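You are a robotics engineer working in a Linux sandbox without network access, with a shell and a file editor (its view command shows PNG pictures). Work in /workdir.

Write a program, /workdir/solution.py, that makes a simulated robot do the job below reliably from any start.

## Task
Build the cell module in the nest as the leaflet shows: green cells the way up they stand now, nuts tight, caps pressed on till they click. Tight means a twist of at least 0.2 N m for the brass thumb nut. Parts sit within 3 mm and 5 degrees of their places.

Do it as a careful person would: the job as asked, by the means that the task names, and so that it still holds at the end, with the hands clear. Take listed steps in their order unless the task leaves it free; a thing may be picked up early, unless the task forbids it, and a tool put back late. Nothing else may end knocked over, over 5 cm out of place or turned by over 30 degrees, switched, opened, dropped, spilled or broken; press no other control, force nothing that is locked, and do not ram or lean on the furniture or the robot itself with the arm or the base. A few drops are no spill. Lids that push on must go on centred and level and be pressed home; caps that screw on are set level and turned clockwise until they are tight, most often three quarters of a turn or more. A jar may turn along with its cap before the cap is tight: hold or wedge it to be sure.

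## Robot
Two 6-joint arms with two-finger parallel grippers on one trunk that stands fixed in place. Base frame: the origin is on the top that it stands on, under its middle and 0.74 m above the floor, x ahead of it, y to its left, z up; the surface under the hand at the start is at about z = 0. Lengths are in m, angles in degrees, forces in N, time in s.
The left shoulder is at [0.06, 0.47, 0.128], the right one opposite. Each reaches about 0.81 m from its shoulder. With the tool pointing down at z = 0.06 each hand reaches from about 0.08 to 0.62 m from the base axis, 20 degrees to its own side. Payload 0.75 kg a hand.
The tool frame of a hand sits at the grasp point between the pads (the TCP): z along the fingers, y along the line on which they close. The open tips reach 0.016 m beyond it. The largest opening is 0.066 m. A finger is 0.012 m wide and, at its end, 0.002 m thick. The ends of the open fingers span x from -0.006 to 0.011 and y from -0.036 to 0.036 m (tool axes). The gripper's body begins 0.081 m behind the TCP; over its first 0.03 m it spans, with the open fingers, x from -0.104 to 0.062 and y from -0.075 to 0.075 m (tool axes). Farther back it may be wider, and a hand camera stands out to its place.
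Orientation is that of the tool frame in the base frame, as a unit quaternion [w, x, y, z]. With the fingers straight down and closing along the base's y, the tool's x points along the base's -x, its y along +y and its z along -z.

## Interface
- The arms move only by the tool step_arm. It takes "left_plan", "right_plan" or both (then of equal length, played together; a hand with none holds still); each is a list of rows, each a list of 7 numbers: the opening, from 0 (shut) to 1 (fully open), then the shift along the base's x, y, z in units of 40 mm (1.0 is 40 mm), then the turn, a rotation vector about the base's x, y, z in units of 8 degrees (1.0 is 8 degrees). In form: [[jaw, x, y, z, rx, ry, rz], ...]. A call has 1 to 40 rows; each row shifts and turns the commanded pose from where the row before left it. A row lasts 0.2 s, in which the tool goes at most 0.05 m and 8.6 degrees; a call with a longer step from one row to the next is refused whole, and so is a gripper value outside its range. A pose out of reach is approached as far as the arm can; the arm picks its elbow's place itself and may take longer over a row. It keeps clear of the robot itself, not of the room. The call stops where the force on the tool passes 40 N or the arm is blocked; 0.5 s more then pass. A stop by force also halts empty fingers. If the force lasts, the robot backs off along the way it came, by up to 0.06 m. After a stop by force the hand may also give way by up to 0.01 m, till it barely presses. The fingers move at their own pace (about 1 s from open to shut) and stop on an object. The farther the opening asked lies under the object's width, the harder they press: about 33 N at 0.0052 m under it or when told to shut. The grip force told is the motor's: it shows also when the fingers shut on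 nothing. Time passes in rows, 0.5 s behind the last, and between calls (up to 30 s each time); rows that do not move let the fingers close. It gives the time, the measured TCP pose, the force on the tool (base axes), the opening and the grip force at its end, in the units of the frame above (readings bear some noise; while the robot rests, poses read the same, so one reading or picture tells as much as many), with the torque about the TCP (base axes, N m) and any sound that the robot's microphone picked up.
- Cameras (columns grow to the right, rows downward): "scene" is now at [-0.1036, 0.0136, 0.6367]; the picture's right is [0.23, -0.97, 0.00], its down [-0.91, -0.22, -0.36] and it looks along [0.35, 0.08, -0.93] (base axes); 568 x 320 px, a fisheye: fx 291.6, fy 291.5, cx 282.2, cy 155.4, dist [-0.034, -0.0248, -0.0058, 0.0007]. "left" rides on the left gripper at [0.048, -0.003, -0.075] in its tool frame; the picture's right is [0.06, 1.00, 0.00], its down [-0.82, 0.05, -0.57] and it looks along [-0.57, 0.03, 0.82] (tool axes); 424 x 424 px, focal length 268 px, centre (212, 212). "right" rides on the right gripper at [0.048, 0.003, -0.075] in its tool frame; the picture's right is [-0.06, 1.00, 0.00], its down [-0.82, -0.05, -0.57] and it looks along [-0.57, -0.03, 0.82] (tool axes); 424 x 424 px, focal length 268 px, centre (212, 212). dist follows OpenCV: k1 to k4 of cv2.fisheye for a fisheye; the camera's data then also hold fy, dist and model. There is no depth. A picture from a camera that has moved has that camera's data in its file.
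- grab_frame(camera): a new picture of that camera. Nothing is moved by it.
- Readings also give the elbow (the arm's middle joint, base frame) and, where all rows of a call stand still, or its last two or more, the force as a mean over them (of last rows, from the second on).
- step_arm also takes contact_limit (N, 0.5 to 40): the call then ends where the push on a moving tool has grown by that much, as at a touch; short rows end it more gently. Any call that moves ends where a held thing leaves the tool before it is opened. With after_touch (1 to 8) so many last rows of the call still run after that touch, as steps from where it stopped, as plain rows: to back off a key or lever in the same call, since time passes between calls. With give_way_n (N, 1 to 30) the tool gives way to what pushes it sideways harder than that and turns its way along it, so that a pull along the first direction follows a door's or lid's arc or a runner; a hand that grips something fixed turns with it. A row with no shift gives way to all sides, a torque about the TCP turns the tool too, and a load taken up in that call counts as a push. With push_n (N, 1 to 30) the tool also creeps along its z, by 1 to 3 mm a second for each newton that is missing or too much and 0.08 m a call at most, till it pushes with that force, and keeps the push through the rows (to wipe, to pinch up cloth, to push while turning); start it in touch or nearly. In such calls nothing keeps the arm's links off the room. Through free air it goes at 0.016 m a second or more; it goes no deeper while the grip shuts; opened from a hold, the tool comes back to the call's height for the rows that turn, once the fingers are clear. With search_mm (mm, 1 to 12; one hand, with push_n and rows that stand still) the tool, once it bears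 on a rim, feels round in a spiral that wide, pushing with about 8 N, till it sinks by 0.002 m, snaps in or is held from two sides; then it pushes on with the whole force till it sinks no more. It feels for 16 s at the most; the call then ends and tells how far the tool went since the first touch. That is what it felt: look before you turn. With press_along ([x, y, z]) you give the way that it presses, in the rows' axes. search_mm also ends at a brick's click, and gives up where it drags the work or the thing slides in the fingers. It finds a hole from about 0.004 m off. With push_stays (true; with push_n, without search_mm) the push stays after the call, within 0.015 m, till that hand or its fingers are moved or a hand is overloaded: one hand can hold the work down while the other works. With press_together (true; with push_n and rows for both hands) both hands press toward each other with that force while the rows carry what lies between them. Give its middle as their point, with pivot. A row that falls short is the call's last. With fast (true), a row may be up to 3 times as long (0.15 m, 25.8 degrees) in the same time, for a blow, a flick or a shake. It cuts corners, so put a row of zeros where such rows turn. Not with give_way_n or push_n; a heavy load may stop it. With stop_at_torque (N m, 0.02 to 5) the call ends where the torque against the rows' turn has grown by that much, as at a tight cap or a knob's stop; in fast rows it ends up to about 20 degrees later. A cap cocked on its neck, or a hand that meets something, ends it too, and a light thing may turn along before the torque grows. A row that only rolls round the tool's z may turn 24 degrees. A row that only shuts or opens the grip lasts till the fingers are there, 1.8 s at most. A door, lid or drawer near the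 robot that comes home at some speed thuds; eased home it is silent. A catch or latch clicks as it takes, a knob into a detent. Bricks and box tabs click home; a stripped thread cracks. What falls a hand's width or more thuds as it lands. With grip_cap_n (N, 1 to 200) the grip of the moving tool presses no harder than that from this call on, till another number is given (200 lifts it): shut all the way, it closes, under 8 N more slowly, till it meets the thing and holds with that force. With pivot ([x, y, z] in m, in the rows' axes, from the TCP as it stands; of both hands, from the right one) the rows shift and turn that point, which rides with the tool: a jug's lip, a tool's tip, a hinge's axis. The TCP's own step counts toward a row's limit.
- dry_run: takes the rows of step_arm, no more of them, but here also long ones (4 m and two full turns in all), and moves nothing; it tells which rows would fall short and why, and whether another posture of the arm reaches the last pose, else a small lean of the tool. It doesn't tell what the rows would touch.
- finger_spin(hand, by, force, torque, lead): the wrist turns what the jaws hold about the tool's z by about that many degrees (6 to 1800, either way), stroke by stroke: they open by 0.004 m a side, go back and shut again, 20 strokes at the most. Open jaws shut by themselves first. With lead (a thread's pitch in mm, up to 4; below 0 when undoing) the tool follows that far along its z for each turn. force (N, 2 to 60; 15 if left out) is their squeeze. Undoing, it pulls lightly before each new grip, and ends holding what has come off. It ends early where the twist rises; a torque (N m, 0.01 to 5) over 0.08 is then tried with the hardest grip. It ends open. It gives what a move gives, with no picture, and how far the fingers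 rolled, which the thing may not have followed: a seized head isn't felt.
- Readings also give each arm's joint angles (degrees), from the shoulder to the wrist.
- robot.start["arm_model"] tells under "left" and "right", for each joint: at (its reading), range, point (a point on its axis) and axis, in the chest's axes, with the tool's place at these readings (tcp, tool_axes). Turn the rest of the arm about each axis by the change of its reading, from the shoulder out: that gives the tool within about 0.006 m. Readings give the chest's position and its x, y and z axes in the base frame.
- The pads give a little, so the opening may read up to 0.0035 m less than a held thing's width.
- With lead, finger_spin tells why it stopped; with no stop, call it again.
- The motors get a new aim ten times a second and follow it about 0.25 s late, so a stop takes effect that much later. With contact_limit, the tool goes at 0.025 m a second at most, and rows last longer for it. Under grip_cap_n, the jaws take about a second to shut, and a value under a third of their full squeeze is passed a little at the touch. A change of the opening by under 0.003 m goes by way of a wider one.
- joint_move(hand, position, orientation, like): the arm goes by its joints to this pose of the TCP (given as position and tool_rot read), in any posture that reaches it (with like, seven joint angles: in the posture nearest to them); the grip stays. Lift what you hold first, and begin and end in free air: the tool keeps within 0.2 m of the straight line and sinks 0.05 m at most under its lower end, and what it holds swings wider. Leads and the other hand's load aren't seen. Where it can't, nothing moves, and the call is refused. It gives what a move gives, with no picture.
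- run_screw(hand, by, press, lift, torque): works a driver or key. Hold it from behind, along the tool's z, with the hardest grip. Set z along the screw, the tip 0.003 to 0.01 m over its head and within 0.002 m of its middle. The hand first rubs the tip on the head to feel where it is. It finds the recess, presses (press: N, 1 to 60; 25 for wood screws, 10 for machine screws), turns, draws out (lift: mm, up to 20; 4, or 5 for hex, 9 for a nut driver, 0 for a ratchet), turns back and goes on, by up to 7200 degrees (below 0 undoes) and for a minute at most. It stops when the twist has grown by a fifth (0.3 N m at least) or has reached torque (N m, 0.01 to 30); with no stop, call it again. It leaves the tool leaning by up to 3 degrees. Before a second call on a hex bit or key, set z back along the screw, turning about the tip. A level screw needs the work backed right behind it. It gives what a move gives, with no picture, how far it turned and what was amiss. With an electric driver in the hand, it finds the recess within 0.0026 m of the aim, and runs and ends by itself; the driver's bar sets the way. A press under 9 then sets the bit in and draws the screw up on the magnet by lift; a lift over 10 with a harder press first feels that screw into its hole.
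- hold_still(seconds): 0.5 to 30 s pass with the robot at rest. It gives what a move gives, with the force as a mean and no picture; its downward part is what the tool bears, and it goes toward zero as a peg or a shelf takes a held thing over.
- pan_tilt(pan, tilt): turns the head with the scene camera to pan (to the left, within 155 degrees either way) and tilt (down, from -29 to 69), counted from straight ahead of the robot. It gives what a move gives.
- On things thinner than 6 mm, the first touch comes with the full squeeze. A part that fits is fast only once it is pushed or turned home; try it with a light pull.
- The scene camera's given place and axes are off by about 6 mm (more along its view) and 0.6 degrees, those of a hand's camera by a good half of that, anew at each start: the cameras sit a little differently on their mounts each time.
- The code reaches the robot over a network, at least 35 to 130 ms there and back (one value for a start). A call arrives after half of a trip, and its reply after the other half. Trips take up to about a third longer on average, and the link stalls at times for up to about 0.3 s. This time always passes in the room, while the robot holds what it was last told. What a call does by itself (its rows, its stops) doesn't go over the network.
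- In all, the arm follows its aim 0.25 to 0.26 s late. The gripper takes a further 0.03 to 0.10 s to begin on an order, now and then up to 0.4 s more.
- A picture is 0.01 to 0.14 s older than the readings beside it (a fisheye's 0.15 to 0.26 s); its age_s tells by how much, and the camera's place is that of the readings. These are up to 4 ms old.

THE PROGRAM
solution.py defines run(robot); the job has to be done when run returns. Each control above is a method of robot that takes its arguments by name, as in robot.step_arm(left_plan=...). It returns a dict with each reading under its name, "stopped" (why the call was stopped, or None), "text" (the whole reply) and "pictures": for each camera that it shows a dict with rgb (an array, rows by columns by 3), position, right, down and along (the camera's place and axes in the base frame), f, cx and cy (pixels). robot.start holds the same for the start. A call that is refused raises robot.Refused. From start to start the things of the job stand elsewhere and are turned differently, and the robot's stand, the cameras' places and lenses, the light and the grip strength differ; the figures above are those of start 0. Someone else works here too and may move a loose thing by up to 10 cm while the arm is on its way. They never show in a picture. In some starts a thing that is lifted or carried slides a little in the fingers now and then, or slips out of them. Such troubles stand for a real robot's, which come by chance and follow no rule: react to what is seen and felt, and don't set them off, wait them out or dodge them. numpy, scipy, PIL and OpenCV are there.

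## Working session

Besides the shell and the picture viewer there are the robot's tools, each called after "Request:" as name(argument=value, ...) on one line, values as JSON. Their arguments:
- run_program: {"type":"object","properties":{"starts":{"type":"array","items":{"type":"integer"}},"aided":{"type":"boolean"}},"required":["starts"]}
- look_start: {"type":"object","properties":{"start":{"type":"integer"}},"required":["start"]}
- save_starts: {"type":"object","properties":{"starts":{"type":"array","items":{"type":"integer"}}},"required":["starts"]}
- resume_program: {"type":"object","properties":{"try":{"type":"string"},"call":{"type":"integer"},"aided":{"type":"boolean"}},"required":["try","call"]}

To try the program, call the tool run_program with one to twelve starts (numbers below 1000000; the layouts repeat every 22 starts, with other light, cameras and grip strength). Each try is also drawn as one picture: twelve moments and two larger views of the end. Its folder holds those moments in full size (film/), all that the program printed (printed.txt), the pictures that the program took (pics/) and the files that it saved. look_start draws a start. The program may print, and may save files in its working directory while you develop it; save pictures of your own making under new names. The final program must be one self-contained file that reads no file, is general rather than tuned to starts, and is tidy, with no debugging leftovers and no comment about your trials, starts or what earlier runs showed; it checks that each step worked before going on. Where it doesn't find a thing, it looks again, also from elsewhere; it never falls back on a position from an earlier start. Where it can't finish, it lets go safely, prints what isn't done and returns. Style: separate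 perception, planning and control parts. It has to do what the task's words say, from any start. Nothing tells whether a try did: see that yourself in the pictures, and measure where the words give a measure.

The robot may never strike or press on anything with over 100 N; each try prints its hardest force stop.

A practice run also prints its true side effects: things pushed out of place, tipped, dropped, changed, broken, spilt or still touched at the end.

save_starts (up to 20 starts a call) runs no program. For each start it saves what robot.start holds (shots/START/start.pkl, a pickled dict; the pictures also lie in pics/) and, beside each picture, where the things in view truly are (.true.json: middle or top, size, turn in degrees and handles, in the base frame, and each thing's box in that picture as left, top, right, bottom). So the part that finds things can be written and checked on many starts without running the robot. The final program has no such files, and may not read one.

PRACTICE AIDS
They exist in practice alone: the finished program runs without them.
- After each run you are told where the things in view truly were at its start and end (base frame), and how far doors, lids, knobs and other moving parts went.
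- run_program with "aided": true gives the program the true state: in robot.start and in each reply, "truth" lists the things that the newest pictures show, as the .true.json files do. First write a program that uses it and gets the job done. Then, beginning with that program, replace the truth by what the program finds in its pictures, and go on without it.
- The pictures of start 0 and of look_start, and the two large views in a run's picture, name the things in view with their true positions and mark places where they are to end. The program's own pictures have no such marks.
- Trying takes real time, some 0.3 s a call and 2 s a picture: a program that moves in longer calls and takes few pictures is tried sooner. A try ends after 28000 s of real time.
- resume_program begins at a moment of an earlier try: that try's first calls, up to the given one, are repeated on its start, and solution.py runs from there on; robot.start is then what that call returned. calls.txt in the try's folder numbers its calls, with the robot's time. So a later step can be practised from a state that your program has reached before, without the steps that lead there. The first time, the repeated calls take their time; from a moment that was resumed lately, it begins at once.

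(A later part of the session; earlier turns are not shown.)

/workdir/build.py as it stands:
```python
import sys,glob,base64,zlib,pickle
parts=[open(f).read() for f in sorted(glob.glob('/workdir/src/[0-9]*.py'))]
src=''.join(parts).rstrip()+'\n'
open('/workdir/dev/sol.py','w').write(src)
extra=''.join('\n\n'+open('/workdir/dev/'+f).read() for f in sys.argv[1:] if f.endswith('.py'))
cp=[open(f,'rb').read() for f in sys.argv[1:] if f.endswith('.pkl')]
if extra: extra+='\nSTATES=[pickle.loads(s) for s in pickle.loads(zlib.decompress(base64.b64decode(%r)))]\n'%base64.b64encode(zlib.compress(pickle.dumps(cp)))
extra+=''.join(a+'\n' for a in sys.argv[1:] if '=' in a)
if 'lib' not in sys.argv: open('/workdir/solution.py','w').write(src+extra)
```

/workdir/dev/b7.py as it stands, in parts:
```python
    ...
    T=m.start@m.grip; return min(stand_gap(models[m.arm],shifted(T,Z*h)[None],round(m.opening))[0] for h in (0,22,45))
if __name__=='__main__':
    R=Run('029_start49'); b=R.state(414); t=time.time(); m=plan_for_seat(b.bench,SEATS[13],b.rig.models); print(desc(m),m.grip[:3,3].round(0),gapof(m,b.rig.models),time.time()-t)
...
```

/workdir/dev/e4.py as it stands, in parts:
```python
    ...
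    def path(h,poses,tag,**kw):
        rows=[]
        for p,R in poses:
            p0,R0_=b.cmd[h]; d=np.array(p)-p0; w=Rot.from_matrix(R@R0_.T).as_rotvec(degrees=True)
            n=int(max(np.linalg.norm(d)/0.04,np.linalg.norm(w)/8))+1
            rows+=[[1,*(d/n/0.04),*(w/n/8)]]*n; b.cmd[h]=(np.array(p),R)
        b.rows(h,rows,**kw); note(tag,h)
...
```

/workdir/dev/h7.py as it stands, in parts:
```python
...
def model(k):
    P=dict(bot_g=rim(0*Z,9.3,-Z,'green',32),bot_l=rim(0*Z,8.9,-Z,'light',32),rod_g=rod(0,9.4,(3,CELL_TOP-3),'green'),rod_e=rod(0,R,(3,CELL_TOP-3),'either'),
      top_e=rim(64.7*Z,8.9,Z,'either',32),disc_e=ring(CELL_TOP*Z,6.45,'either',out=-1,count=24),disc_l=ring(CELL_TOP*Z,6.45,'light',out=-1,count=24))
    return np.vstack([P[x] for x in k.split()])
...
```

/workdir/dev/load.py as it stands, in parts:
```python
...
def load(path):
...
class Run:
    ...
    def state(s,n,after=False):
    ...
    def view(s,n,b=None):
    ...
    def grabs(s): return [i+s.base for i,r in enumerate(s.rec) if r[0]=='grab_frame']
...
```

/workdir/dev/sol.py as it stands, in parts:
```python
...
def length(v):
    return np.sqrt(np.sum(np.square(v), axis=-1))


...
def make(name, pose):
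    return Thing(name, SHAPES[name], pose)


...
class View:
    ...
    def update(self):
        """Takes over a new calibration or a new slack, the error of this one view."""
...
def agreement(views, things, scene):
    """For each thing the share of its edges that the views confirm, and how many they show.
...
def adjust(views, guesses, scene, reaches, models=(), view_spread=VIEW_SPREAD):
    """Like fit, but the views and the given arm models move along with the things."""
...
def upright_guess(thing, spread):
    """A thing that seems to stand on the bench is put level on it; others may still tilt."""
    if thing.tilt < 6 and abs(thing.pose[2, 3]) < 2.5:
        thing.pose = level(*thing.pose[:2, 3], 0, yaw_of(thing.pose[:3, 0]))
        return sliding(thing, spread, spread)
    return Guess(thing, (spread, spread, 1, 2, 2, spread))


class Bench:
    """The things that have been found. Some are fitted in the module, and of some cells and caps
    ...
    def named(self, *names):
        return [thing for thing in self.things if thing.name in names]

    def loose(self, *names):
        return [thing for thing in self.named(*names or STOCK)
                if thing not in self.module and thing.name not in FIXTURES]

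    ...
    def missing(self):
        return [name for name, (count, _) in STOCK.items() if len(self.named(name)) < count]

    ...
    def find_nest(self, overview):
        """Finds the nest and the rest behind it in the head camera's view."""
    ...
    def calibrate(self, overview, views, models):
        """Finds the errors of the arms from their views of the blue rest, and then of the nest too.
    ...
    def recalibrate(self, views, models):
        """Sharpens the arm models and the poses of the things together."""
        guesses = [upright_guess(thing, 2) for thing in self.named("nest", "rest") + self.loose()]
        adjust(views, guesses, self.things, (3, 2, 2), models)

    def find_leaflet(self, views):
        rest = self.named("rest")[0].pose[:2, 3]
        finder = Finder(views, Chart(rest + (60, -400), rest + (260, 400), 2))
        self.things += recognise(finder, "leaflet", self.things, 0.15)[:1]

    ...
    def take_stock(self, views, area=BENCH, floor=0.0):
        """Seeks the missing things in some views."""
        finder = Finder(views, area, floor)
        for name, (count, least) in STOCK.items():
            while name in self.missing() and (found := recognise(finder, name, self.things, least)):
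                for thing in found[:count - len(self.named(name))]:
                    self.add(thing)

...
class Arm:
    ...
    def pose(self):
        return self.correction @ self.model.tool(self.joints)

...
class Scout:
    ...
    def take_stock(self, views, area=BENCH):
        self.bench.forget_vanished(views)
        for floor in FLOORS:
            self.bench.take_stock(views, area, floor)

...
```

```bash
cd /workdir && python build.py lib; cat > dev/c1.py <<'E'
from load import *
import time
np.set_printoptions(precision=2,suppress=True,linewidth=220)
def replay(name):
    R=Run(name); b=R.state(85)
    for a in b.rig.arms: a.model.errors=np.zeros(17)
    gs=[n for n in R.grabs() if n<=85]
    vs=[R.view(n,b) for n in gs]
    return R,b,vs[0],vs[1:]
if __name__=='__main__':
    R,b,ov,views=replay(sys.argv[1]); bench=Bench(); models=b.rig.models
    print(bench.find_nest(ov),[t.pose[:3,3] for t in bench.named('nest','rest')])
    print('cal',bench.calibrate(ov,views,models),[t.pose[:3,3] for t in bench.named('nest','rest')])
    def rep():
        for m in models: print(m.hand,m.errors)
        marks=bench.named('nest','rest')
        for v in views:
            a,s=agreement([v],marks,bench.things); l=bench.loose()
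            a2,s2=agreement([v],l,bench.things) if l else (np.zeros(1),np.zeros(1))
            print(v.cam,'slack',v.slack,'marks',a,s.round(0),'loose %.2f %d'%((a2*s2).sum()/max(1,s2.sum()),s2.sum()))
    rep()
    bench.find_leaflet([ov,*views]); bench.take_stock([ov,*views]); bench.recalibrate(views,models); rep()
    for t in bench.loose(): print(t.name,t.centre)
E
cd dev && time python c1.py 033_start63; python - <<'E'
from load import *
np.set_printoptions(precision=2,suppress=True,linewidth=220)
for f in sorted(glob.glob('/workdir/runs/03[23]_*/cp85.pkl')):
    st=pickle.load(open(f,'rb'))
    for a in st['arms']: print(f.split('/')[-2],a['errors'])
E
```

```text
True [array([161.16, -94.59,  -0.  ]), array([ 273.56, -124.45,    0.  ])]
cal 0.5099670951528462 [array([165.37, -97.09,  -0.01]), array([ 279.21, -128.59,    0.01])]
left [ 1.43  0.28  0.74 -3.72 -0.   -3.72 -2.28 -0.54  1.31 -0.28  0.18  0.06 -2.05  2.65 -0.51  0.57 -0.2 ]
right [-0.4  -0.23 -0.73  3.06  1.83 -2.32 -1.46 -4.09 -2.76 -0.05 -0.37  0.01 -2.08  0.18 -0.35  0.2   0.78]
left slack [0. 0. 0. 0. 0. 0.] marks [0.24 0.  ] [36.  0.] loose 0.00 0
left slack [0. 0. 0. 0. 0. 0.] marks [0. 0.] [0. 0.] loose 0.00 0
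left slack [ 0.07 -0.05 -0.03  0.03 -0.04  0.01] marks [0.44 0.4 ] [31. 72.] loose 0.00 0
left slack [ 0.01  0.02  0.03 -0.02  0.    0.01] marks [0.66 0.85] [67. 82.] loose 0.00 0
left slack [-0.06  0.05 -0.02  0.02  0.02 -0.01] marks [0.53 0.71] [37. 18.] loose 0.00 0
left slack [0. 0. 0. 0. 0. 0.] marks [0.39 0.  ] [58.  0.] loose 0.00 0
left slack [0. 0. 0. 0. 0. 0.] marks [0.64 0.  ] [35.  0.] loose 0.00 0
left slack [0. 0. 0. 0. 0. 0.] marks [0. 0.] [0. 0.] loose 0.00 0
left slack [0. 0. 0. 0. 0. 0.] marks [0. 0.] [0. 0.] loose 0.00 0
left slack [-0.05  0.02  0.    0.01  0.01 -0.  ] marks [0.37 0.59] [63. 32.] loose 0.00 0
left slack [0. 0. 0. 0. 0. 0.] marks [0. 0.] [0. 0.] loose 0.00 0
left slack [0. 0. 0. 0. 0. 0.] marks [0. 0.] [0. 0.] loose 0.00 0
left slack [0. 0. 0. 0. 0. 0.] marks [0. 0.] [0. 0.] loose 0.00 0
right slack [ 0.22 -0.05 -0.07 -0.   -0.01 -0.03] marks [0.99 0.9 ] [139.  61.] loose 0.00 0
right slack [-0.1  -0.16  0.06 -0.02  0.    0.03] marks [0.94 0.98] [51. 62.] loose 0.00 0
right slack [-0.18  0.08 -0.16 -0.02 -0.06  0.04] marks [0.75 0.86] [62. 46.] loose 0.00 0
right slack [-0.05  0.02 -0.01  0.    0.02  0.01] marks [0.94 0.89] [25. 39.] loose 0.00 0
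right slack [-0.08 -0.13  0.3   0.    0.02 -0.02] marks [0.96 0.92] [198.  42.] loose 0.00 0
right slack [ 0.11  0.13 -0.16 -0.01  0.    0.03] marks [0.91 0.77] [64. 20.] loose 0.00 0
right slack [0. 0. 0. 0. 0. 0.] marks [0.86 0.  ] [107.   0.] loose 0.00 0
right slack [ 0.04  0.05  0.14  0.03  0.   -0.02] marks [0.84 0.87] [118.  29.] loose 0.00 0
right slack [-0.03  0.14 -0.09  0.03 -0.   -0.04] marks [0.8  0.95] [76. 55.] loose 0.00 0
right slack [-0.08 -0.   -0.07  0.01  0.01 -0.04] marks [0.9  0.74] [124.  68.] loose 0.00 0
right slack [ 0.12 -0.06  0.06  0.   -0.01  0.01] marks [0.77 0.76] [39. 73.] loose 0.00 0
right slack [0. 0. 0. 0. 0. 0.] marks [0.   0.94] [0. 5.] loose 0.00 0
right slack [0. 0. 0. 0. 0. 0.] marks [0.   0.84] [0. 1.] loose 0.00 0
left [ 1.2   0.53  0.16 -3.9   0.32 -3.96 -1.96  0.43  1.91 -0.03  0.16  0.05 -5.77  2.72 -0.03  0.61 -0.41]
right [-0.5  -0.4  -0.56  3.07  1.74 -2.31 -1.93 -3.93 -3.01 -0.03 -0.32  0.01 -2.17  0.14 -0.45  0.17  0.75]
left slack [-0.35 -0.01  0.09  0.01  0.04 -0.03] marks [0.56 0.83] [37.  1.] loose 0.66 474
left slack [ 0.11 -0.1   0.08 -0.03 -0.06  0.04] marks [0. 0.] [0. 0.] loose 0.85 131
left slack [ 0.3   0.12 -0.3   0.05 -0.09  0.14] marks [0.46 0.42] [32. 63.] loose 0.22 580
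left slack [ 0.04 -0.42  0.11  0.05  0.02 -0.01] marks [0.7  0.83] [67. 77.] loose 0.87 546
left slack [-0.2   0.    0.08  0.01  0.03  0.12] marks [0.47 0.75] [37. 18.] loose 0.62 334
left slack [ 0.26  0.13  0.09 -0.11 -0.05  0.  ] marks [0.43 0.  ] [54.  0.] loose 0.46 297
left slack [ 0.12  0.23  0.23  0.07 -0.06 -0.12] marks [0.83 0.  ] [36.  0.] loose 0.83 347
left slack [-0.11  0.12 -0.09  0.02  0.07  0.03] marks [0. 0.] [0. 0.] loose 0.54 221
left slack [-0.1   0.13 -0.02  0.06  0.05 -0.  ] marks [0. 0.] [0. 0.] loose 0.46 223
left slack [-0.21 -0.06 -0.3  -0.03  0.01 -0.09] marks [0.45 0.76] [61. 29.] loose 0.26 255
left slack [ 0.04 -0.1   0.03 -0.04 -0.01  0.01] marks [0. 0.] [0. 0.] loose 0.11 149
left slack [0. 0. 0. 0. 0. 0.] marks [0. 0.] [0. 0.] loose 0.00 8
left slack [0. 0. 0. 0. 0. 0.] marks [0. 0.] [0. 0.] loose 0.00 0
right slack [ 0.15  0.19  0.06 -0.02 -0.    0.02] marks [0.99 0.97] [139.  57.] loose 0.96 468
right slack [-0.14 -0.22 -0.06  0.03  0.02  0.03] marks [0.98 0.98] [48. 62.] loose 0.95 253
right slack [-0.13 -0.01 -0.06 -0.02 -0.06  0.03] marks [0.74 0.91] [62. 41.] loose 0.84 656
right slack [ 0.02  0.16 -0.1  -0.03  0.01  0.01] marks [0.94 1.  ] [25. 34.] loose 0.82 637
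right slack [-0.04 -0.13  0.16  0.02  0.01 -0.  ] marks [0.98 0.98] [196.  40.] loose 0.81 224
right slack [-0.01 -0.08 -0.14 -0.04  0.01 -0.03] marks [0.91 0.92] [61. 16.] loose 0.74 421
right slack [-0.1  -0.04  0.11  0.03  0.02 -0.01] marks [0.99 0.  ] [107.   0.] loose 0.95 133
right slack [ 0.12  0.16 -0.04  0.04  0.03 -0.07] marks [0.86 0.96] [114.  27.] loose 0.92 290
right slack [ 0.09  0.18  0.14  0.04 -0.02 -0.02] marks [0.77 0.97] [78. 52.] loose 0.99 215
right slack [-0.01  0.08  0.01 -0.02  0.   -0.04] marks [0.89 0.79] [124.  65.] loose 0.89 428
right slack [ 0.1  -0.23  0.02  0.02 -0.02  0.03] marks [0.77 0.83] [39. 67.] loose 0.91 391
right slack [-0.07 -0.02 -0.07 -0.02  0.03  0.02] marks [0. 1.] [0. 3.] loose 0.96 189
right slack [-0.01 -0.02 -0.04 -0.02  0.    0.01] marks [0.   0.89] [0. 1.] loose 0.98 174
carrier [  86.45 -275.05   15.  ]
plate [ 332.06 -418.96    5.  ]
cell [364.52 -37.    32.5 ]
cell [ -0.02 101.03  32.5 ]
cell [418.26 166.19  32.5 ]
cell [318.69  46.2   32.5 ]
cell [306.3  183.01  32.5 ]
cell [ 69.4  108.23  32.5 ]
cell [ 51.95 205.54  32.5 ]
cell [213.74 257.44  32.5 ]
cell [106.32  47.21  32.5 ]
cell [155.76 280.82  32.5 ]
cell [251.74 338.13  32.5 ]
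cell [104.67 309.3   32.5 ]
nut [ 83.22 -18.9    9.3 ]
nut [373.06  50.39   9.3 ]
red cap [304.81 -12.72  14.79]
copper bar [ 257.9  -113.37   11.08]
aluminium bar [ 332.16 -379.63   11.33]
black cap [ 363.6  -137.59    8.9 ]
032_start23 [ 0.12 -0.03  0.03  1.11 -0.63 -3.62 -0.25 -2.59 -0.92  0.    0.09  0.08 -1.89  0.51 -0.22  0.    0.01]
032_start23 [-1.09  0.28  0.39  2.47  0.76 -1.39 -3.01 -2.35 -2.24  0.3  -0.07  0.01 -2.06 -2.33 -0.06  0.1  -0.46]
032_start30 [ 0.32  0.44  0.12 -3.86  1.36  0.71  2.16 -0.25  0.46 -0.1  -0.02 -0.01 -0.75 -0.73  0.57  0.12 -0.31]
032_start30 [ 0.45  0.29 -0.14  1.04 -2.56  0.75 -0.08  0.55  1.4  -0.18 -0.02  0.   -1.16  2.91  0.42 -0.12 -0.24]
032_start31 [ 1.44  0.08 -0.57 -3.62  0.29 -1.15 -1.19  0.95 -0.38 -0.23 -0.08  0.01  1.36 -3.57 -0.96  0.24  0.16]
032_start31 [ 0.14 -0.22  0.49 -1.61  0.37 -4.96 -7.73 -0.01  6.15 -0.14  0.47 -0.07  0.34  1.81  0.07 -0.13  0.01]
032_start33 [ 1.26  0.06  0.42 -4.15  0.01 -0.21  2.39  0.47 -1.07 -0.06  0.21 -0.   -1.15 -2.15  0.32 -0.    0.03]
032_start33 [ 0.74  0.07  0.47 -1.92 -0.14  2.93  6.27 -1.09 -5.91 -0.3  -0.06  0.06  0.49  1.76  0.85 -0.06 -0.11]
032_start49 [-0.04  0.23  0.01 -0.44  0.03 -3.05  6.46  0.83 -4.09  0.35 -0.09  0.03 -3.96 -0.62 -0.15 -0.01 -0.21]
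032_start49 [-0.09 -0.34 -0.26  0.56  0.3  -4.21 -1.45  2.96  3.53 -0.17 -0.11 -0.09 -1.97  1.04 -0.69 -0.09  0.36]
033_start34 [ 0.71 -0.19 -0.36 -3.72  1.09 -3.11  1.98 -0.62 -7.27  0.31  0.24  0.05 -0.24 -2.97 -0.54  0.2   0.42]
033_start34 [ 1.33 -0.16  0.57 -3.08 -2.74 -1.71 -0.65 -2.57 -4.33  0.26 -0.13  0.01 -1.69  3.84  0.25 -0.2  -0.1 ]
033_start38 [ 1.07  0.29 -0.29 -4.23 -1.59  1.04 -3.6  -0.08  1.54 -0.13 -0.3  -0.01 -7.1  -2.87 -1.2   0.32 -0.2 ]
033_start38 [ 0.69  0.4  -0.17 -1.07 -1.92 -0.52  2.6   3.4  -2.36 -0.07  0.07 -0.04 -5.17  1.85  0.38 -0.19 -0.23]
033_start59 [ 0.94  0.13 -0.3  -1.69 -0.01  2.8   3.98  2.73 -0.75 -0.01  0.03 -0.07 -0.07 -1.04 -1.23  0.01  0.14]
033_start59 [-1.2   0.04 -0.23  2.48  1.63  1.29  1.23 -0.92 -0.75 -0.06 -0.22  0.03 -1.38 -1.4  -0.48  0.2   0.07]
033_start63 [ 1.2   0.53  0.16 -3.9   0.32 -3.96 -1.96  0.43  1.91 -0.03  0.16  0.05 -5.77  2.72 -0.03  0.61 -0.41]
033_start63 [-0.5  -0.4  -0.56  3.07  1.74 -2.31 -1.93 -3.93 -3.01 -0.03 -0.32  0.01 -2.17  0.14 -0.45  0.17  0.75]
033_start71 [ 0.01  0.12  0.01 -0.4   0.05 -3.32 -0.05 -0.7  -0.96  0.27 -0.01  0.05 -6.2   0.81 -0.81  0.1  -0.15]
033_start71 [-0.03 -0.26 -0.29  0.59  0.35 -4.01 -6.07  2.39  0.41 -0.18  0.12 -0.09 -4.17  2.34 -1.11  0.05  0.36]
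real	1m1.862s
user	1m7.908s
sys	0m1.364s
```

```bash
cd /workdir/dev && cat > c2.py <<'E'
from c1 import *
def stocked(name):
    R,b,ov,views=replay(name); bench=Bench(); models=b.rig.models; f='/workdir/tmp/stock_%s.pkl'%name
    if not os.path.exists(f):
        bench.find_nest(ov); q=bench.calibrate(ov,views,models); bench.find_leaflet([ov,*views]); bench.take_stock([ov,*views])
        pickle.dump((q,[(t.name,t.pose) for t in bench.things[3:]],[m.errors for m in models],[v.slack for v in [ov,*views]]),open(f,'wb'))
    def reset():
        q,th,er,sl=pickle.load(open(f,'rb')); bench=Bench(); bench.things+=[make(*t) for t in th]
        for m,e in zip(models,er): m.errors=e
        for v,s in zip([ov,*views],sl): v.slack=s; v.update()
        return bench
    return reset,ov,views,models
def shares(bench,views):
    l=bench.loose()+bench.named('nest','rest'); out=[]
    for v in views:
        a,s=agreement([v],l,bench.things); out.append(((a*s).sum()/max(1,s.sum()),s.sum()))
    return np.array(out)
def summary(bench,views):
    o=shares(bench,views); n=len(views)//2
    return ' '.join('%.2f/%.2f'%((x[:,0]@x[:,1])/x[:,1].sum(),x[x[:,1]>100,0].min()) for x in (o[:n],o[n:]))
if __name__=='__main__':
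    reset,ov,views,models=stocked(sys.argv[1])
    for spread,reaches in ((2,(3,2,2)),(2,(6,5,4,3,2,2)),(4,(10,8,6,5,4,3,2,2)),(4,(14,12,10,8,6,5,4,3,2,2))):
        bench=reset(); t=time.time()
        adjust(views,[upright_guess(t,spread) for t in bench.named('nest','rest')+bench.loose()],bench.things,reaches,models)
        print(reaches,summary(bench,views),'%.0fs'%(time.time()-t)); print('  ',models[0].errors); print('  ',shares(bench,views)[:13,0])
    for t in bench.loose(): print(t.name,t.centre)
E
python c2.py 033_start63
```

```text
(3, 2, 2) 0.56/0.11 0.89/0.76 1s
   [ 1.2   0.53  0.16 -3.9   0.32 -3.96 -1.96  0.43  1.91 -0.03  0.16  0.05 -5.77  2.72 -0.03  0.61 -0.41]
   [0.65 0.85 0.25 0.85 0.61 0.46 0.83 0.54 0.46 0.34 0.11 0.   0.  ]
(6, 5, 4, 3, 2, 2) 0.77/0.32 0.91/0.85 3s
   [ 0.87  0.17 -0.07 -4.37  0.98 -4.29 -1.1   0.74  3.53  0.13 -0.07  0.05 -9.76 -1.1  -0.69  0.61 -0.29]
   [0.87 0.94 0.32 0.86 0.86 0.94 0.92 0.82 0.83 0.8  0.63 0.   0.  ]
(10, 8, 6, 5, 4, 3, 2, 2) 0.88/0.81 0.91/0.85 4s
   [ 1.12 -0.07 -0.07 -4.71  1.32 -4.21 -1.53  0.25  4.43  0.22 -0.02  0.06 -8.41 -2.3  -1.49  0.43 -0.06]
   [0.89 0.93 0.84 0.86 0.88 0.93 0.92 0.85 0.9  0.91 0.81 1.   0.  ]
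(14, 12, 10, 8, 6, 5, 4, 3, 2, 2) 0.88/0.83 0.91/0.85 5s
   [ 1.12 -0.1  -0.04 -4.71  1.31 -4.21 -1.6   0.14  4.43  0.2  -0.02  0.06 -8.4  -2.39 -1.47  0.43 -0.06]
   [0.89 0.94 0.85 0.86 0.88 0.93 0.92 0.86 0.89 0.92 0.83 1.   0.  ]
carrier [  86.53 -274.72   15.  ]
plate [ 331.64 -419.44    5.  ]
cell [365.13 -37.74  32.5 ]
cell [  1.21 101.81  32.5 ]
cell [419.98 165.67  32.5 ]
cell [319.52  45.31  32.5 ]
cell [307.87 182.46  32.5 ]
cell [ 70.48 108.91  32.5 ]
cell [ 52.14 206.78  32.5 ]
cell [215.55 258.97  32.5 ]
cell [107.38  47.48  32.5 ]
cell [156.65 283.3   32.5 ]
cell [253.5  339.94  32.5 ]
cell [104.57 310.88  32.5 ]
nut [ 84.09 -18.63   9.3 ]
nut [374.09  49.37   9.3 ]
red cap [305.58 -13.35  15.  ]
copper bar [ 258.35 -113.71   11.1 ]
aluminium bar [ 331.79 -380.1    11.23]
black cap [ 363.92 -138.22    8.9 ]
```

```bash
cd /workdir/dev && cat > c3.py <<'E'
from c2 import *
for name in sys.argv[1:]:
    try:
        reset,ov,views,models=stocked(name); out=[]; res=[]
        for spread,reaches in ((2,(3,2,2)),(4,(10,8,6,5,4,3,2,2)),(4,(16,13,10,8,6,5,4,3,2,2))):
            bench=reset()
            adjust(views,[upright_guess(t,spread) for t in bench.named('nest','rest')+bench.loose()],bench.things,reaches,models)
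            out.append(summary(bench,views)); res.append(np.array([t.centre for t in bench.loose()]))
        d=length(res[1]-res[0]); k=d.argmax()
        print(name,'q %.2f'%pickle.load(open('/workdir/tmp/stock_%s.pkl'%name,'rb'))[0],' | '.join(out),'moved %.1f max %.1f %s; %.1f'%(np.median(d),d[k],bench.loose()[k].name,length(res[2]-res[1]).max()),bench.missing(),flush=True)
    except Exception as e: print(name,'ERR',repr(e),flush=True)
E
L=$(cd ../runs; for d in 02[5-9]_* 03[23]_*; do [ -f $d/cp85.pkl ] && echo $d; done); echo $L | wc -w
export OMP_NUM_THREADS=1 OPENBLAS_NUM_THREADS=1
(python c3.py $(echo "$L" | awk 'NR%2==1') > ../tmp/c3a.txt 2>&1 &) ; python c3.py $(echo "$L" | awk 'NR%2==0') > ../tmp/c3b.txt 2>&1; sleep 60; cat ../tmp/c3a.txt ../tmp/c3b.txt | sort
```

```text
38
Still running in the background as job /tmp/bash_jobs.1000/888bd9da8083 (pid 27139).
```

```bash
cd /workdir/runs/033_start63 && awk -F'[][]' '$2>=985 && $2<=1005' log.txt | cut -c1-200; echo ...; awk -F'[][]' '$2>=1014 && $2<=1085' log.txt | grep -v bring | cut -c1-200
```

```text
[989]     shut 25.8 [2.1 0.1 5.5]
[994]   sight 0.37 moved [ -4.64   0.26  -0.85  -0.04 -18.48  -0.09] slack [ 0.11 -0.97  0.72] off [-2.13  3.04 54.35 17.95  4.95  0.26]
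[995]     bring [-0.11  0.07 23.99  0.12  0.16  0.04] [  3.  -19.7  -2.1]
[996]   sight 0.43 moved [ 0.13  0.3   0.37 -0.03  4.23 -0.13] slack [0.49 0.01 0.08] off [-0.18  1.39 23.18 -3.66 -0.75  0.1 ]
[997]     bring [-1.51  1.86 18.34  0.12  0.18 -0.01] [-2.6 16.6 -1.5]
[998]     bring [ 0.15  1.36 15.22  0.68  0.06 -0.11] [-2.7 17.3 -2.4]
[999]     bring [-0.05  0.42 15.93  0.32  0.08 -0.14] [  3.3 -17.8  -1. ]
[1000]     bring [ 0.27 -0.16  6.97  0.06 -0.1  -0.16] [ 0.2 -1.7  5.4]
[1001]   sight 0.56 moved [ 1.18  0.08 -2.57  0.01  0.56  0.01] slack [ 0.06 -0.23  0.08] off [-0.59  0.38  9.67 -0.54 -0.22 -0.18]
[1002]   >> step_arm ('', ['heard: thud'])
[1004]   over nut 0.00 [ 0.04 -0.09  0.13  0.4   0.29 -0.  ] side 0.2 up 0.1 ptp 0.2 slack [1.11 0.   0.47]
[1004] SETBACK the nut does not sit in its seat
[1004]   FORGET nut [ 166.8 -181.1   84.1] [  0.5  -0.2 105.4]
[1004] CHECKPOINT 17 nut t=0 cpu 295
...
[1014]   over nut 0.00 [ 0.53 -0.   -1.65  0.02  0.21 -0.  ] side 0.6 up -1.6 ptp 0.1 slack [0. 0. 0.]
[1014]   found nut 0.57 [ 193.2 -303.6   -0. ] [ 0. -0.  0.] tilt 0
[1014] PLAN nut right cost 0.00 final [ 193.2 -303.6   -0. ] [-0. -0. 60.] lean 0 0 grip [ 0.  0. 20.] [  0. 180.   0.] open 40 40
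[1016]   confirm nut True 0.39 [-0.48 -0.29  0.   -0.    0.   -0.  ]
[1021]     shut 25.5 [-0.9  0.8  4.8]
[1024]   sight 0.54 moved [ 1.98 -0.11  0.34 -0.06  6.79  0.03] slack [-0.24  0.83  1.27] off [-0.97 -2.36 58.1  -6.46  1.59 -0.23]
[1026]   sight 0.60 moved [ 0.32  0.    0.18 -0.    1.72 -0.  ] slack [-0.24  1.32  0.6 ] off [-1.01  0.53 26.69 -1.84  0.35  0.07]
[1030]   sight 0.75 moved [ 1.22 -0.02  0.01  0.1   5.19 -0.06] slack [-0.18  1.08  0.5 ] off [ 0.62  1.73 10.64 -3.89  0.84 -0.18]
[1033]   over nut 0.09 [ 0.27 -0.37 11.2  -0.47  0.21 -0.  ] side 0.5 up 11.2 ptp 0.2 slack [-0.56  1.45  0.85]
[1033] SETBACK the nut does not sit in its seat
[1033]   FORGET nut [ 166.  -181.6   95.2] [-0.3  0.5 75.4]
[1033] CHECKPOINT 17 nut t=0 cpu 299
[1041]   over nut 0.04 [ 0.65  0.24 -0.51  0.05  0.29  0.  ] side 0.8 up -0.5 ptp 0.1 slack [0. 0. 0.]
[1041]   found nut 0.32 [ 175.2 -155.4   93.5] [ 87.9  55.  -87.9] tilt 90
[1041] PLAN nut right cost 5.76 final [ 175.2 -155.4   93.5] [ 87.9  55.  -87.9] lean 67 22 grip [-4.2  0.  19.2] [  0.  157.5   0. ] open 40 40
[1043]   confirm nut True 0.37 [-0.01  0.54  0.14  0.35 -0.16  3.51]
[1048]     shut 25.8 [ 2.5  0.8 -0.7]
[1052]   sight 0.43 moved [-0.96  0.29 -0.06  0.07 -4.93 -0.12] slack [-0.46 -0.14  1.13] off [-1.05 -0.49 58.81  4.85 -0.46  0.24]
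[1054]   sight 0.38 moved [-0.1   0.08 -0.05  0.03 -0.56 -0.04] slack [-0.23  0.2   0.98] off [ 1.03  0.09 28.26  1.02 -0.21  0.05]
[1057]   sight 0.41 moved [ 0.06 -0.08  0.02  0.04  0.88 -0.02] slack [-0.49  0.22  0.26] off [-0.51  3.43  9.18 -0.21 -0.47 -0.14]
[1060]   sight 0.44 moved [ 0.02  0.   -0.03 -0.    0.13 -0.  ] slack [-0.35  0.1   0.91] off [-0.81  0.2  29.23 -0.11  0.04 -0.02]
[1065]   sight 0.43 moved [ 0.02 -0.05 -0.05  0.01  0.54  0.  ] slack [-0.53  0.26  0.69] off [-0.7   3.45  7.02  0.18 -0.17 -0.1 ]
[1068]   sight 0.45 moved [-0.16 -0.01 -0.07 -0.01 -0.84  0.01] slack [-0.49  0.27  1.1 ] off [ 0.7   0.32 28.79  0.95  0.04 -0.01]
[1071]   sight 0.41 moved [ 0.09 -0.01 -0.01 -0.01  0.3   0.01] slack [-0.18  0.04  1.02] off [-0.34  3.23 10.08  0.71 -0.2   0.17]
[1074]   sight 0.43 moved [-0.05 -0.01 -0.04  0.01 -0.27 -0.01] slack [-0.41  0.17  1.08] off [ 0.11  0.86 29.4   0.54 -0.22 -0.01]
[1078]   sight 0.47 moved [-0.12 -0.08 -0.12 -0.01  0.54  0.02] slack [-0.4   0.08  0.88] off [ 2.18  3.11 11.05  0.61 -0.36 -0.03]
[1079] SETBACK the nut does not go into its seat
[1079] CHECKPOINT 17 nut t=1917 cpu 306
[1079]   set_down [368. -34.   0.] [ 0.  0. 60.]
[1081]   sight 0.48 moved [ 0.09  0.02 -0.08  0.03  0.31 -0.03] slack [0. 0. 0.] off [-0.01  0.12 45.73 -0.43  0.2  -0.01]
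```

```bash
cd /workdir && cat dev/sh.py; python - <<'E'
import cv2,numpy as np
d='/workdir/runs/033_start63/'
ims=[]
for n in ('0996_sight','1001_sight','1026_sight','1030_sight','1054_sight','1057_sight'):
    im=cv2.imread(d+'o'+n+'.jpg'); c=im[170:520,250:600]; c=cv2.resize(c,(480,480),interpolation=cv2.INTER_CUBIC); cv2.putText(c,n,(5,20),0,.7,(0,255,255),2); ims.append(c)
cv2.imwrite('/workdir/tmp/m.png',np.vstack([np.hstack(ims[:3]),np.hstack(ims[3:])]))
E
```

```text
import sys,cv2,numpy as np,glob,os
from dbg import sheet
# sh.py dir size cols patterns...
d,size,cols=sys.argv[1],int(sys.argv[2]),int(sys.argv[3]); fs=[f for p in sys.argv[4:] for f in sorted(glob.glob('/workdir/runs/%s/%s'%(d,p)))]
ims=[cv2.imread(f) for f in fs]
ims=[i[::-1,::-1] if 'pics' in f and 'scene' not in f else i for i,f in zip(ims,fs)]
sheet([cv2.resize(i,(size,size*i.shape[0]//i.shape[1]),interpolation=cv2.INTER_AREA if size<i.shape[1] else cv2.INTER_CUBIC) for i in ims],cols,labels=[os.path.basename(f) for f in fs])
```

View /workdir/tmp/m.png

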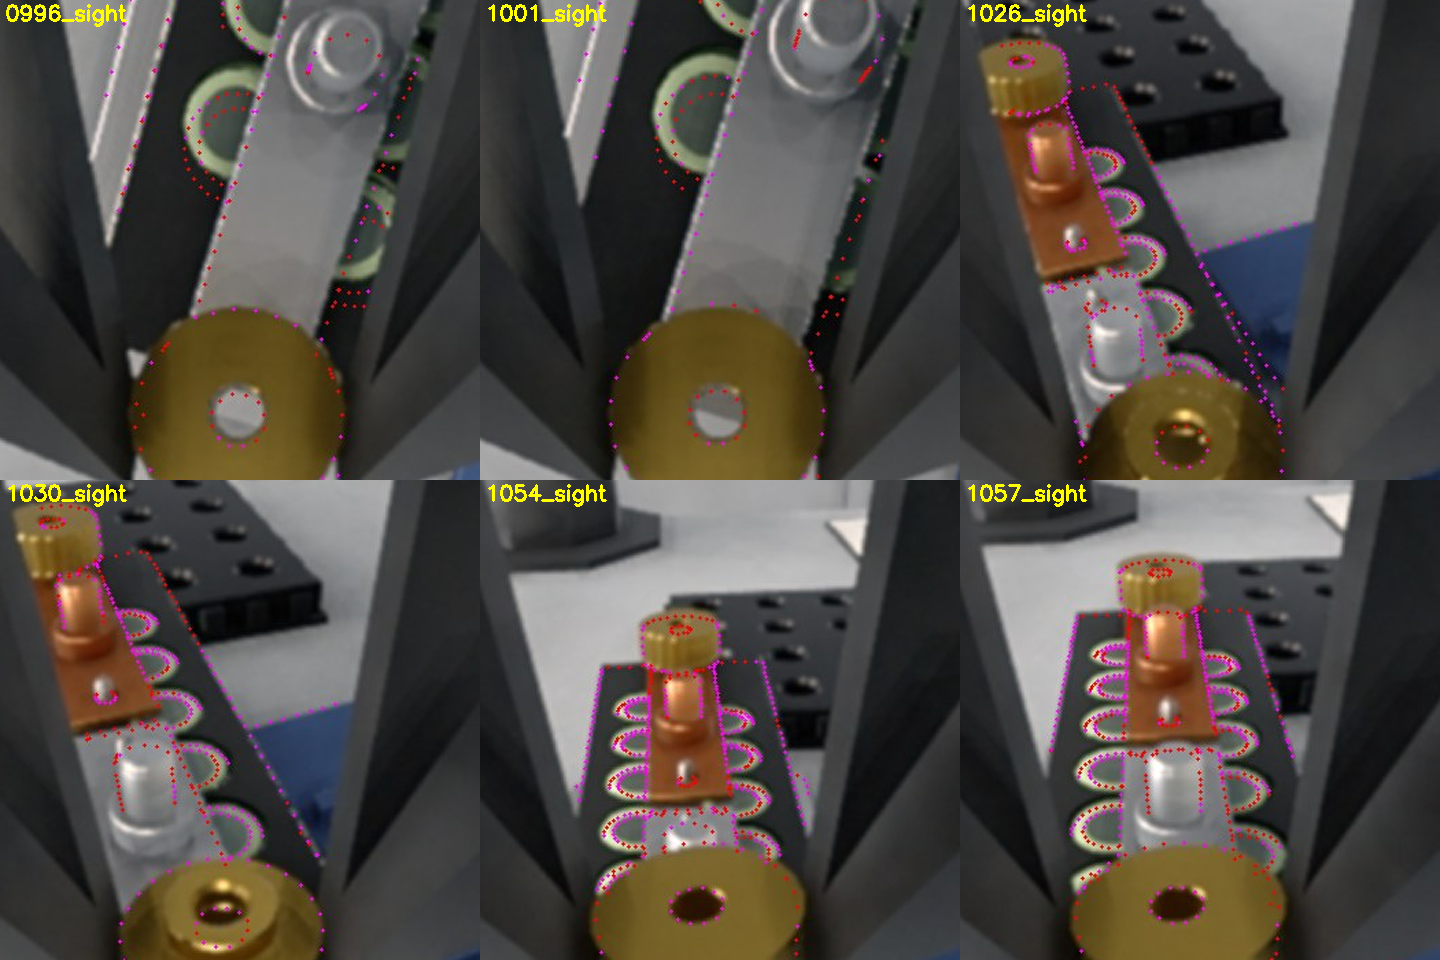

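```bash
cd /workdir && cat src/35_finding.py; grep -n -i -A14 "def nut_shape\|NUT_RADIUS, " src/20_shapes.py | head -60
```

```text
# ======================================================================================
# Perception: finding the things on the bench
# ======================================================================================


def oblong(long, wide, yaw, reach, step):
    """A mask of a rectangle on a grid."""
    steps = step * np.arange(-math.ceil(reach / step), math.ceil(reach / step) + 1)
    local = np.stack(np.meshgrid(steps, steps, indexing="ij"), axis=-1) @ turn(Z * yaw)[:2, :2]
    return np.prod(ramp(np.array([long, wide]) / 2 - np.abs(local), -step / 2, step / 2), axis=-1)


def peaks(scores, chart, least, apart):
    """The peaks in a stack of score maps, best first: score, map number, x and y."""
    best, found = scores.max(0), []
    places = chart.points(0)[..., :2]
    while best.max() > least and len(found) < 40:
        row, column = np.unravel_index(best.argmax(), best.shape)
        found.append((best[row, column], scores[:, row, column].argmax(), *places[row, column]))
        cv2.circle(best, (int(column), int(row)), round(apart / chart.step), 0, -1)
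    return found


class Finder:
    """Lays several views over a part of the bench and proposes poses of things there.
    Its heights count from a floor, which may be the top of something."""

    def __init__(self, views, area=BENCH, floor=0.0):
        self.views, self.floor = views, floor
        self.fine, self.coarse = area, Chart(area.low, area.high, 4.0)
        self.weights = [view.bench_weight() for view in views]

    def overheads(self, tint, heights, chart, hidden=()):
        """For each height, the share of the views that show the tint at each place."""
        sums = np.zeros((len(heights), *chart.shape, 2), np.float32)
        for view, weight in zip(self.views, self.weights):
            weight = weight.astype(np.float32) * ~view.silhouette([*STANDS, *hidden], 1)
            layer = np.dstack([weight * view.tinted(tint), weight])
            for total, z in zip(sums, heights):
                total += view.lay(layer, chart, self.floor + z)
        return sums[..., 0] / (sums[..., 1] + 0.15)

    def oblongs(self, tint, z, size, yaws, least, hidden=(), border=None, band=10.0):
        """Poses of rectangles that have the tint (or whose border has), unlike their surroundings."""
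        chart = self.coarse
        overhead, scores = self.overheads(tint, [z], chart, hidden)[0], []
        reach = math.hypot(*size) / 2 + 1.5 * band
        for yaw in yaws:
            inside = oblong(*size, yaw, reach, chart.step)
            around = oblong(*np.add(size, 2 * band), yaw, reach, chart.step) - inside
            if border:
                hollow = oblong(*np.subtract(size, 2 * border), yaw, reach, chart.step)
                inside, around = inside - hollow, around + hollow
            kernel = (inside / inside.sum() - around / around.sum()).astype(np.float32)
            scores.append(cv2.filter2D(overhead, -1, kernel, borderType=cv2.BORDER_REPLICATE))
        return [level(x, y, 0, yaws[turned]) for _, turned, x, y in peaks(np.array(scores), chart, least, max(size[1], 16))[:6]]

    def lumps(self, tint, heights, radius, least, hidden=()):
        """The middles of small lumps of a tint."""
        chart = self.fine if radius < 5 else self.coarse
        scores = np.array([cv2.GaussianBlur(overhead, (0, 0), 0.5 * radius / chart.step)
                           for overhead in self.overheads(tint, heights, chart, hidden)])
        return [np.array([x, y, heights[k]]) for _, k, x, y in peaks(scores, chart, least, 2 * radius + 3)]

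    def columns(self, tint, heights, least, hidden=()):
        """The feet of upright columns of a tint."""
        scores = cv2.GaussianBlur(self.overheads(tint, heights, self.coarse, hidden).mean(0), (0, 0), 1.0)
        return [np.array([x, y, 0.0]) for _, _, x, y in peaks(scores[None], self.coarse, least, 17)]


def about_middle(name, middle, axes):
    return frame(middle - axes @ SHAPES[name].centre, axes)


def on_its_side(yaw):
    return turn(Z * yaw) @ turn(Y * 90)


def bar_poses(stud_hole, pin_hole):
    """The poses of a bar with its holes at these points."""
    along = unit(stud_hole - pin_hole)
    across = unit(np.cross(Z, along))
    flat = np.column_stack([along, across, np.cross(along, across)])
    middle = np.array([(BAR_STUD_X + BAR_PIN_X) / 2, 0, BAR_TOP - 1])
    return [frame((stud_hole + pin_hole) / 2, flat @ turn(X * roll)) @ frame(-middle)
            for roll in (0, -35, 35, -70, 70, -105, 105, 180)]


def tilted_poses(name, middle, tilts):
    """Poses of a round thing about a middle, for pairs of a tilt and a step in its direction."""
    return [about_middle(name, middle, turn(Z * yaw) @ turn(Y * tilt)) for tilt, step in tilts for yaw in range(0, 360, step)]


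def cell_proposals(finder, known):
    hidden = [thing for thing in known if thing.name in ("leaflet", "cell")]
    places = [[frame(foot)] for foot in finder.columns("green", (15, 33, 43, 53), 0.25, hidden)]
    for z in (9, 24):
        for pose in finder.oblongs("green", z, (62, 16), np.arange(0, 180, 15.0), 0.4, hidden, band=5):
            places.append([about_middle("cell", pose[:3, 3] + Z * z, on_its_side(yaw_of(pose[:3, 0]) + end))
                           for end in (0, 180)])
    if len(hidden) > 8:
        middles = finder.lumps("green", np.arange(10, 44, 6.0), 14, 0.2, hidden)
        places += [tilted_poses("cell", middle, ((0, 360), (25, 60), (55, 30), (90, 30))) for middle in middles[:4]]
    return places


def bar_proposals(finder, name, known):
    hidden = [thing for thing in known if thing.name in ("leaflet", "cell", "nut")]
    spots = finder.lumps("spot", np.arange(2, 40, 2.5), 1.5, 0.12, hidden)
    pairs = [(a, b) for number, a in enumerate(spots) for b in spots[:number]
             if abs(length(a - b) - (BAR_STUD_X - BAR_PIN_X)) < 4][:6]
    if name == "copper bar":
        for z in (5, 17):
            found = finder.oblongs("copper", z, (88, 18), np.arange(0, 180, 10.0), 0.3, hidden, band=6)
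            pairs += [carry(pose, [(36, 0, z), (-36, 0, z)]) for pose in found[:1]]
    places = [bar_poses(a, b) + bar_poses(b, a) for a, b in pairs]
    for edge in finder.oblongs("line", BAR_WIDE - 1, (88, 5), np.arange(0, 180, 4.0), 0.3, known, band=8)[:3]:
        places.append([edge @ level(along, 0, BAR_WIDE - 1, yaw) @ frame(axes=turn(X * side * 108))
                       @ frame((0, -side * BAR_WIDE / 2, -BAR_TOP / 2))
                       for along in (-4, 4) for yaw in (0, 180) for side in (-1, 1)])
    return places


def proposals(finder, name, known):
    """Where a thing may be: a list of places, each a list of the poses that it may have there."""
    if name in FIXTURES:
        tint, z, size, options = {"nest": ("cream", NEST_TOP, (212, 80), {"border": 10}),
                                  "rest": ("blue", 6, (250, 90), {}), "rack": ("dark", 15, (178, 136), {}),
                                  "leaflet": ("paper", 0, (420, 32), {"band": 20})}[name]
        poses = finder.oblongs(tint, z, size, np.arange(-120, -59, 3.0), 0.12, **options)
        return [[pose @ frame(-16 * Y * (name == "leaflet"))] for pose in poses]
    if name == "cell":
        return cell_proposals(finder, known)
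    if name.endswith("bar"):
        return bar_proposals(finder, name, known)
    shape = SHAPES[name]
    hidden = [thing for thing in known if thing.name == "leaflet" or thing.shape.tint == shape.tint]
    if name in ("carrier", "plate"):
        size = np.array([CARRIER_LONG, CARRIER_WIDE]) + 0.6 * shape.centre[2]
        places = finder.oblongs("dark", shape.centre[2], size, np.arange(0, 180, 4.0), 0.3, hidden)
        return [[make(name, place).laid(place[:3, 3], place[:3, :3] @ turn(X * roll)).pose
                 for roll in ((0, 180) if name == "plate" else (0, -90, 90))] for place in places]
    middles = finder.lumps(shape.tint, np.arange(7, 44, 4.0), NUT_RADIUS if name == "nut" else CAP_RADIUS, 0.4, hidden)
    return [tilted_poses(name, middle, ((0, 360), (35, 60), (90, 30), (145, 60), (180, 360))) for middle in middles[:8]]


def nearest_views(views, point, count=7):
    showing = [view for view in views if view.shows(view.project(point))]
    return sorted(showing, key=lambda view: length(view.eye - point))[:count]


def tint_shown(views, thing, tint, points, obstacles):
    """How much the views show a tint at those of some points of a thing that are in sight."""
    points, values = carry(thing.pose, points), []
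    for view in views:
        pixels = view.project(points)
        columns, rows = pixels[view.shows(pixels) & ~obstacles.hide(view.eye, points)].round().astype(int).T
        values += view.tinted(tint, (rows, columns)).tolist()
    return values


def body_shown(views, thing, obstacles):
    body = thing.shape.solids[0]
    inside = np.vstack([body.centre + share * (body.corners - body.centre) for share in (0.35, 0.8)])
    return tint_shown(views, thing, thing.shape.tint, inside, obstacles)


def aluminium_marks(views, bar, obstacles):
    """A grey bar is told from the grey bench by its dark holes or, if it lies on its side, by the
    bright line of its upper edge, which must stop at its ends."""
    def shown(tint, xs, y, z):
        return np.mean([0.4, *tint_shown(views, bar, tint, [(x, y, z) for x in xs], obstacles)])

    if bar.tilt < 75:
        return ramp(min(shown("spot", [x], 0, BAR_TOP) for x in (BAR_STUD_X, BAR_PIN_X)), -0.2, 0.6)
    upper = math.copysign(BAR_WIDE / 2, bar.pose[2, 1])
    on, *beyond = (shown("line", xs, upper, BAR_TOP / 2) for xs in (range(-40, 41, 10), (-60, -54), (54, 60)))
    return ramp(on - max(beyond), 0, 0.4)


def plate_marks(views, plate, obstacles):
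    """The top of the plate has two bright pins, and its underside has none."""
    upright = plate.tilt < 90
    pins = [(x, 0, PLATE_TOP + z if upright else -z) for x in (-PIN_X, PIN_X) for z in (2, 4, 6)]
    shown = ramp(np.mean([0.5, *tint_shown(views, plate, "glint", pins, obstacles)]), 0.1, 0.4)
    return 0.6 + 0.4 * (shown if upright else 1 - shown)


def credibility(views, things, scene):
    """How well the views bear out each of the things, from 0 to 1."""
    obstacles = Obstacles(scene)
    shares, seen = agreement(views, things, scene)
    scores = shares * seen / (seen + 8)
    for number, thing in enumerate(things):
        scores[number] *= ramp(np.mean([0.5, *body_shown(views, thing, obstacles)]), 0, 0.7)
        if thing.name == "aluminium bar":
            scores[number] *= aluminium_marks(views, thing, obstacles)
        if thing.name == "plate":
            scores[number] *= plate_marks(views, thing, obstacles)
    return scores


def plausible(thing, scene):
    """Whether a thing is not inside another, nor partly inside one of its kind. Cells fit into holes."""
    others = [other for other in scene if thing.name != "cell" or other.name not in ("rack", "carrier", "plate")]
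    twins = [other for other in scene if other.name == thing.name]
    return (Obstacles(others).gaps(carry(thing.pose, thing.shape.centres)).min() > -1.5
            and Obstacles(twins).gaps(carry(thing.pose, thing.shape.points)).min() > -3)


def supported(thing, scene):
    return thing.corners[:, 2].min() < 25 or Obstacles(scene).gaps(thing.corners).min() < 6


def at_rest(thing, terrain):
    """The thing as it would rest on the level surface below it that is nearest in height."""
    floors = np.append(terrain.height(carry(thing.pose, thing.shape.points), 0), 0)
    floor = floors[np.abs(floors - thing.corners[:, 2].min()).argmin()]
    return thing.laid(np.append(thing.centre[:2], floor), thing.resting_axes)


def best_fit(views, name, poses, scene):
    """Fits a thing from several poses, both freely and at rest, which is the likelier. Gives the
    best credibility and the thing as it fits there."""
    free = [make(name, pose) for pose in poses]
    views = nearest_views(views, free[0].centre)
    if not views:
        return 0.0, free[0]
    if free[0].shape.radii[0] > 60:
        fit(views, [sliding(thing) for thing in free], scene, (24, 16, 10, 6))
    fit(views, [sliding(thing) if name in FIXTURES else floating(thing, 4, 15) for thing in free], scene, (7, 5, 3, 2))
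    terrain = Terrain(scene, free[0].centre)
    resting = [] if name in FIXTURES else [at_rest(thing, terrain) for thing in free]
    things = free + resting
    for thing in free:
        thing.pose = shifted(thing.pose, -Z * min(0, thing.corners[:, 2].min() + 1.5))
    fit(views, [sliding(thing, 3, 6) for thing in things], scene, (4, 3, 2))
    scores = credibility(views, things, scene) * [plausible(thing, scene) and supported(thing, scene) for thing in things]
    scores *= 1 if len(views) > 1 or name in FIXTURES else 0.5
    best = np.argmax(scores * [(1 if thing in resting else 0.88) - 0.1 * ramp(thing.tilt, 30, 150) for thing in things])
    return scores[best], things[best]


def recognise(finder, name, known, least):
    """The things of a name that the views show besides the known ones, best first. Finds that
    are much weaker than the best are left for the next time, when more is known."""
    fits = [best_fit(finder.views, name, [shifted(pose, Z * finder.floor) for pose in poses], known)
            for poses in proposals(finder, name, known)]
    found = []
    for score, thing in sorted(fits, key=lambda entry: -entry[0]):
        if score > least and plausible(thing, found):
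            found.append(thing)
            least = max(least, 0.65 * score)
    return found


def end_marks(views, thing, scene):
    """Compares the rim of each end of a cell or cap with its middle. Gives for the bottom and
    the top the logarithm of how much brighter the rim is, and how well the views show that."""
    height, radius, channel = (CELL_TOP, 7.9, 2) if thing.name == "cell" else (CAP_TOP, 6.6, 0)
    obstacles, sums = Obstacles(scene), np.zeros((2, 2))
    for view, end in itertools.product(views, (0, 1)):
        points = carry(thing.pose, np.vstack([radius * spokes(16), 2.5 * spokes(8)]) + end * height * Z)
        sight, pixels = view.eye - points[-1], view.project(points)
        weight = ramp((2 * end - 1) * thing.pose[:3, 2] @ sight * view.matrix[0, 0] / (sight @ sight), 0.35, 1.0)
        if weight and (view.shows(pixels) & ~obstacles.hide(view.eye, points)).mean() > 0.85:
            values = cv2.remap(view.image, pixels[None].astype(np.float32), None, cv2.INTER_LINEAR)[0, :, channel] + 0.02
            sums[end] += weight * math.log(np.median(values[:16]) / np.median(values[16:])), weight
    return sums[:, 0] / np.maximum(sums[:, 1], 1e-6), sums[:, 1]


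142:NUT_RADIUS, NUT_TOP, HUB_RADIUS, HUB_TOP = 13.0, 14.2, 6.0, 4.4
143-CAP_RADIUS, CAP_SHOULDER, CAP_TOP = 9.0, 15.5, 17.8
144-POCKETS = [((k - 2.5) * 22.0 + row * 5.5, row * 12.5) for row in (1, -1) for k in range(6)]
145-
146-
147-def nest_shape():
148-    walls = [block((-106, 106), (side * 30, side * 40), (NEST_FLOOR, NEST_TOP)) for side in (-1, 1)]
149-    ends = [block((side * 96, side * 106), (-40, 40), (NEST_FLOOR, NEST_TOP)) for side in (-1, 1)]
150-    return Shape([slab(250, 105, (0, NEST_FLOOR)), *walls, *ends],
151-                 [top_border(212.4, 80.2, NEST_TOP, "light", wall=1),
152-                  top_border(192.2, 60.5, NEST_TOP, "light", out=-1, wall=-1),
153-                  top_border(250.5, 105.1, 11.5, "either", wall=1)], "grey")
154-
155-
156-def rest_shape():
--
218:def nut_shape():
219:    return Shape([drum(NUT_RADIUS, (HUB_TOP, NUT_TOP)), drum(HUB_RADIUS, (0, HUB_TOP))],
220:                 [rim(HUB_TOP * Z, NUT_RADIUS, -Z, "brass", 28), rim(NUT_TOP * Z, NUT_RADIUS, Z, "brass", 28),
221-                  ring(NUT_TOP * Z, 3.4, "dark", count=12), ring(0 * Z, 3.4, "dark", face=-Z, count=12),
222:                  rod(0, NUT_RADIUS, (HUB_TOP + 1, NUT_TOP - 1), "brass"), rim(0 * Z, HUB_RADIUS, -Z, "either", 12)], "brass")
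223-
224-
225-def cap_shape(tint):
226-    def contour(hue, count):
227-        return [rim(0 * Z, CAP_RADIUS, -Z, hue, count), rim(CAP_SHOULDER * Z, CAP_RADIUS, Z, hue, count),
228-                rod(0, CAP_RADIUS, (1, CAP_SHOULDER - 1), hue, 2.0)]
229-
230-    return Shape([drum(CAP_RADIUS, (0, CAP_TOP))], contour(tint, 20), tint,
231-                 [*contour("any", 28), ring(CAP_TOP * Z, 6.8, "any", count=20)])
232-
233-
234-SHAPES = {"nest": nest_shape(), "rest": rest_shape(), "leaflet": leaflet_shape(), "carrier": carrier_shape(),
235-          "rack": Shape([slab(180, 137, (0, 21))], [slab_outline(178, 135, (0, 20.5), "dark")], "dark"),
236-          "plate": plate_shape(), "cell": cell_shape(), "nut": nut_shape(),
```

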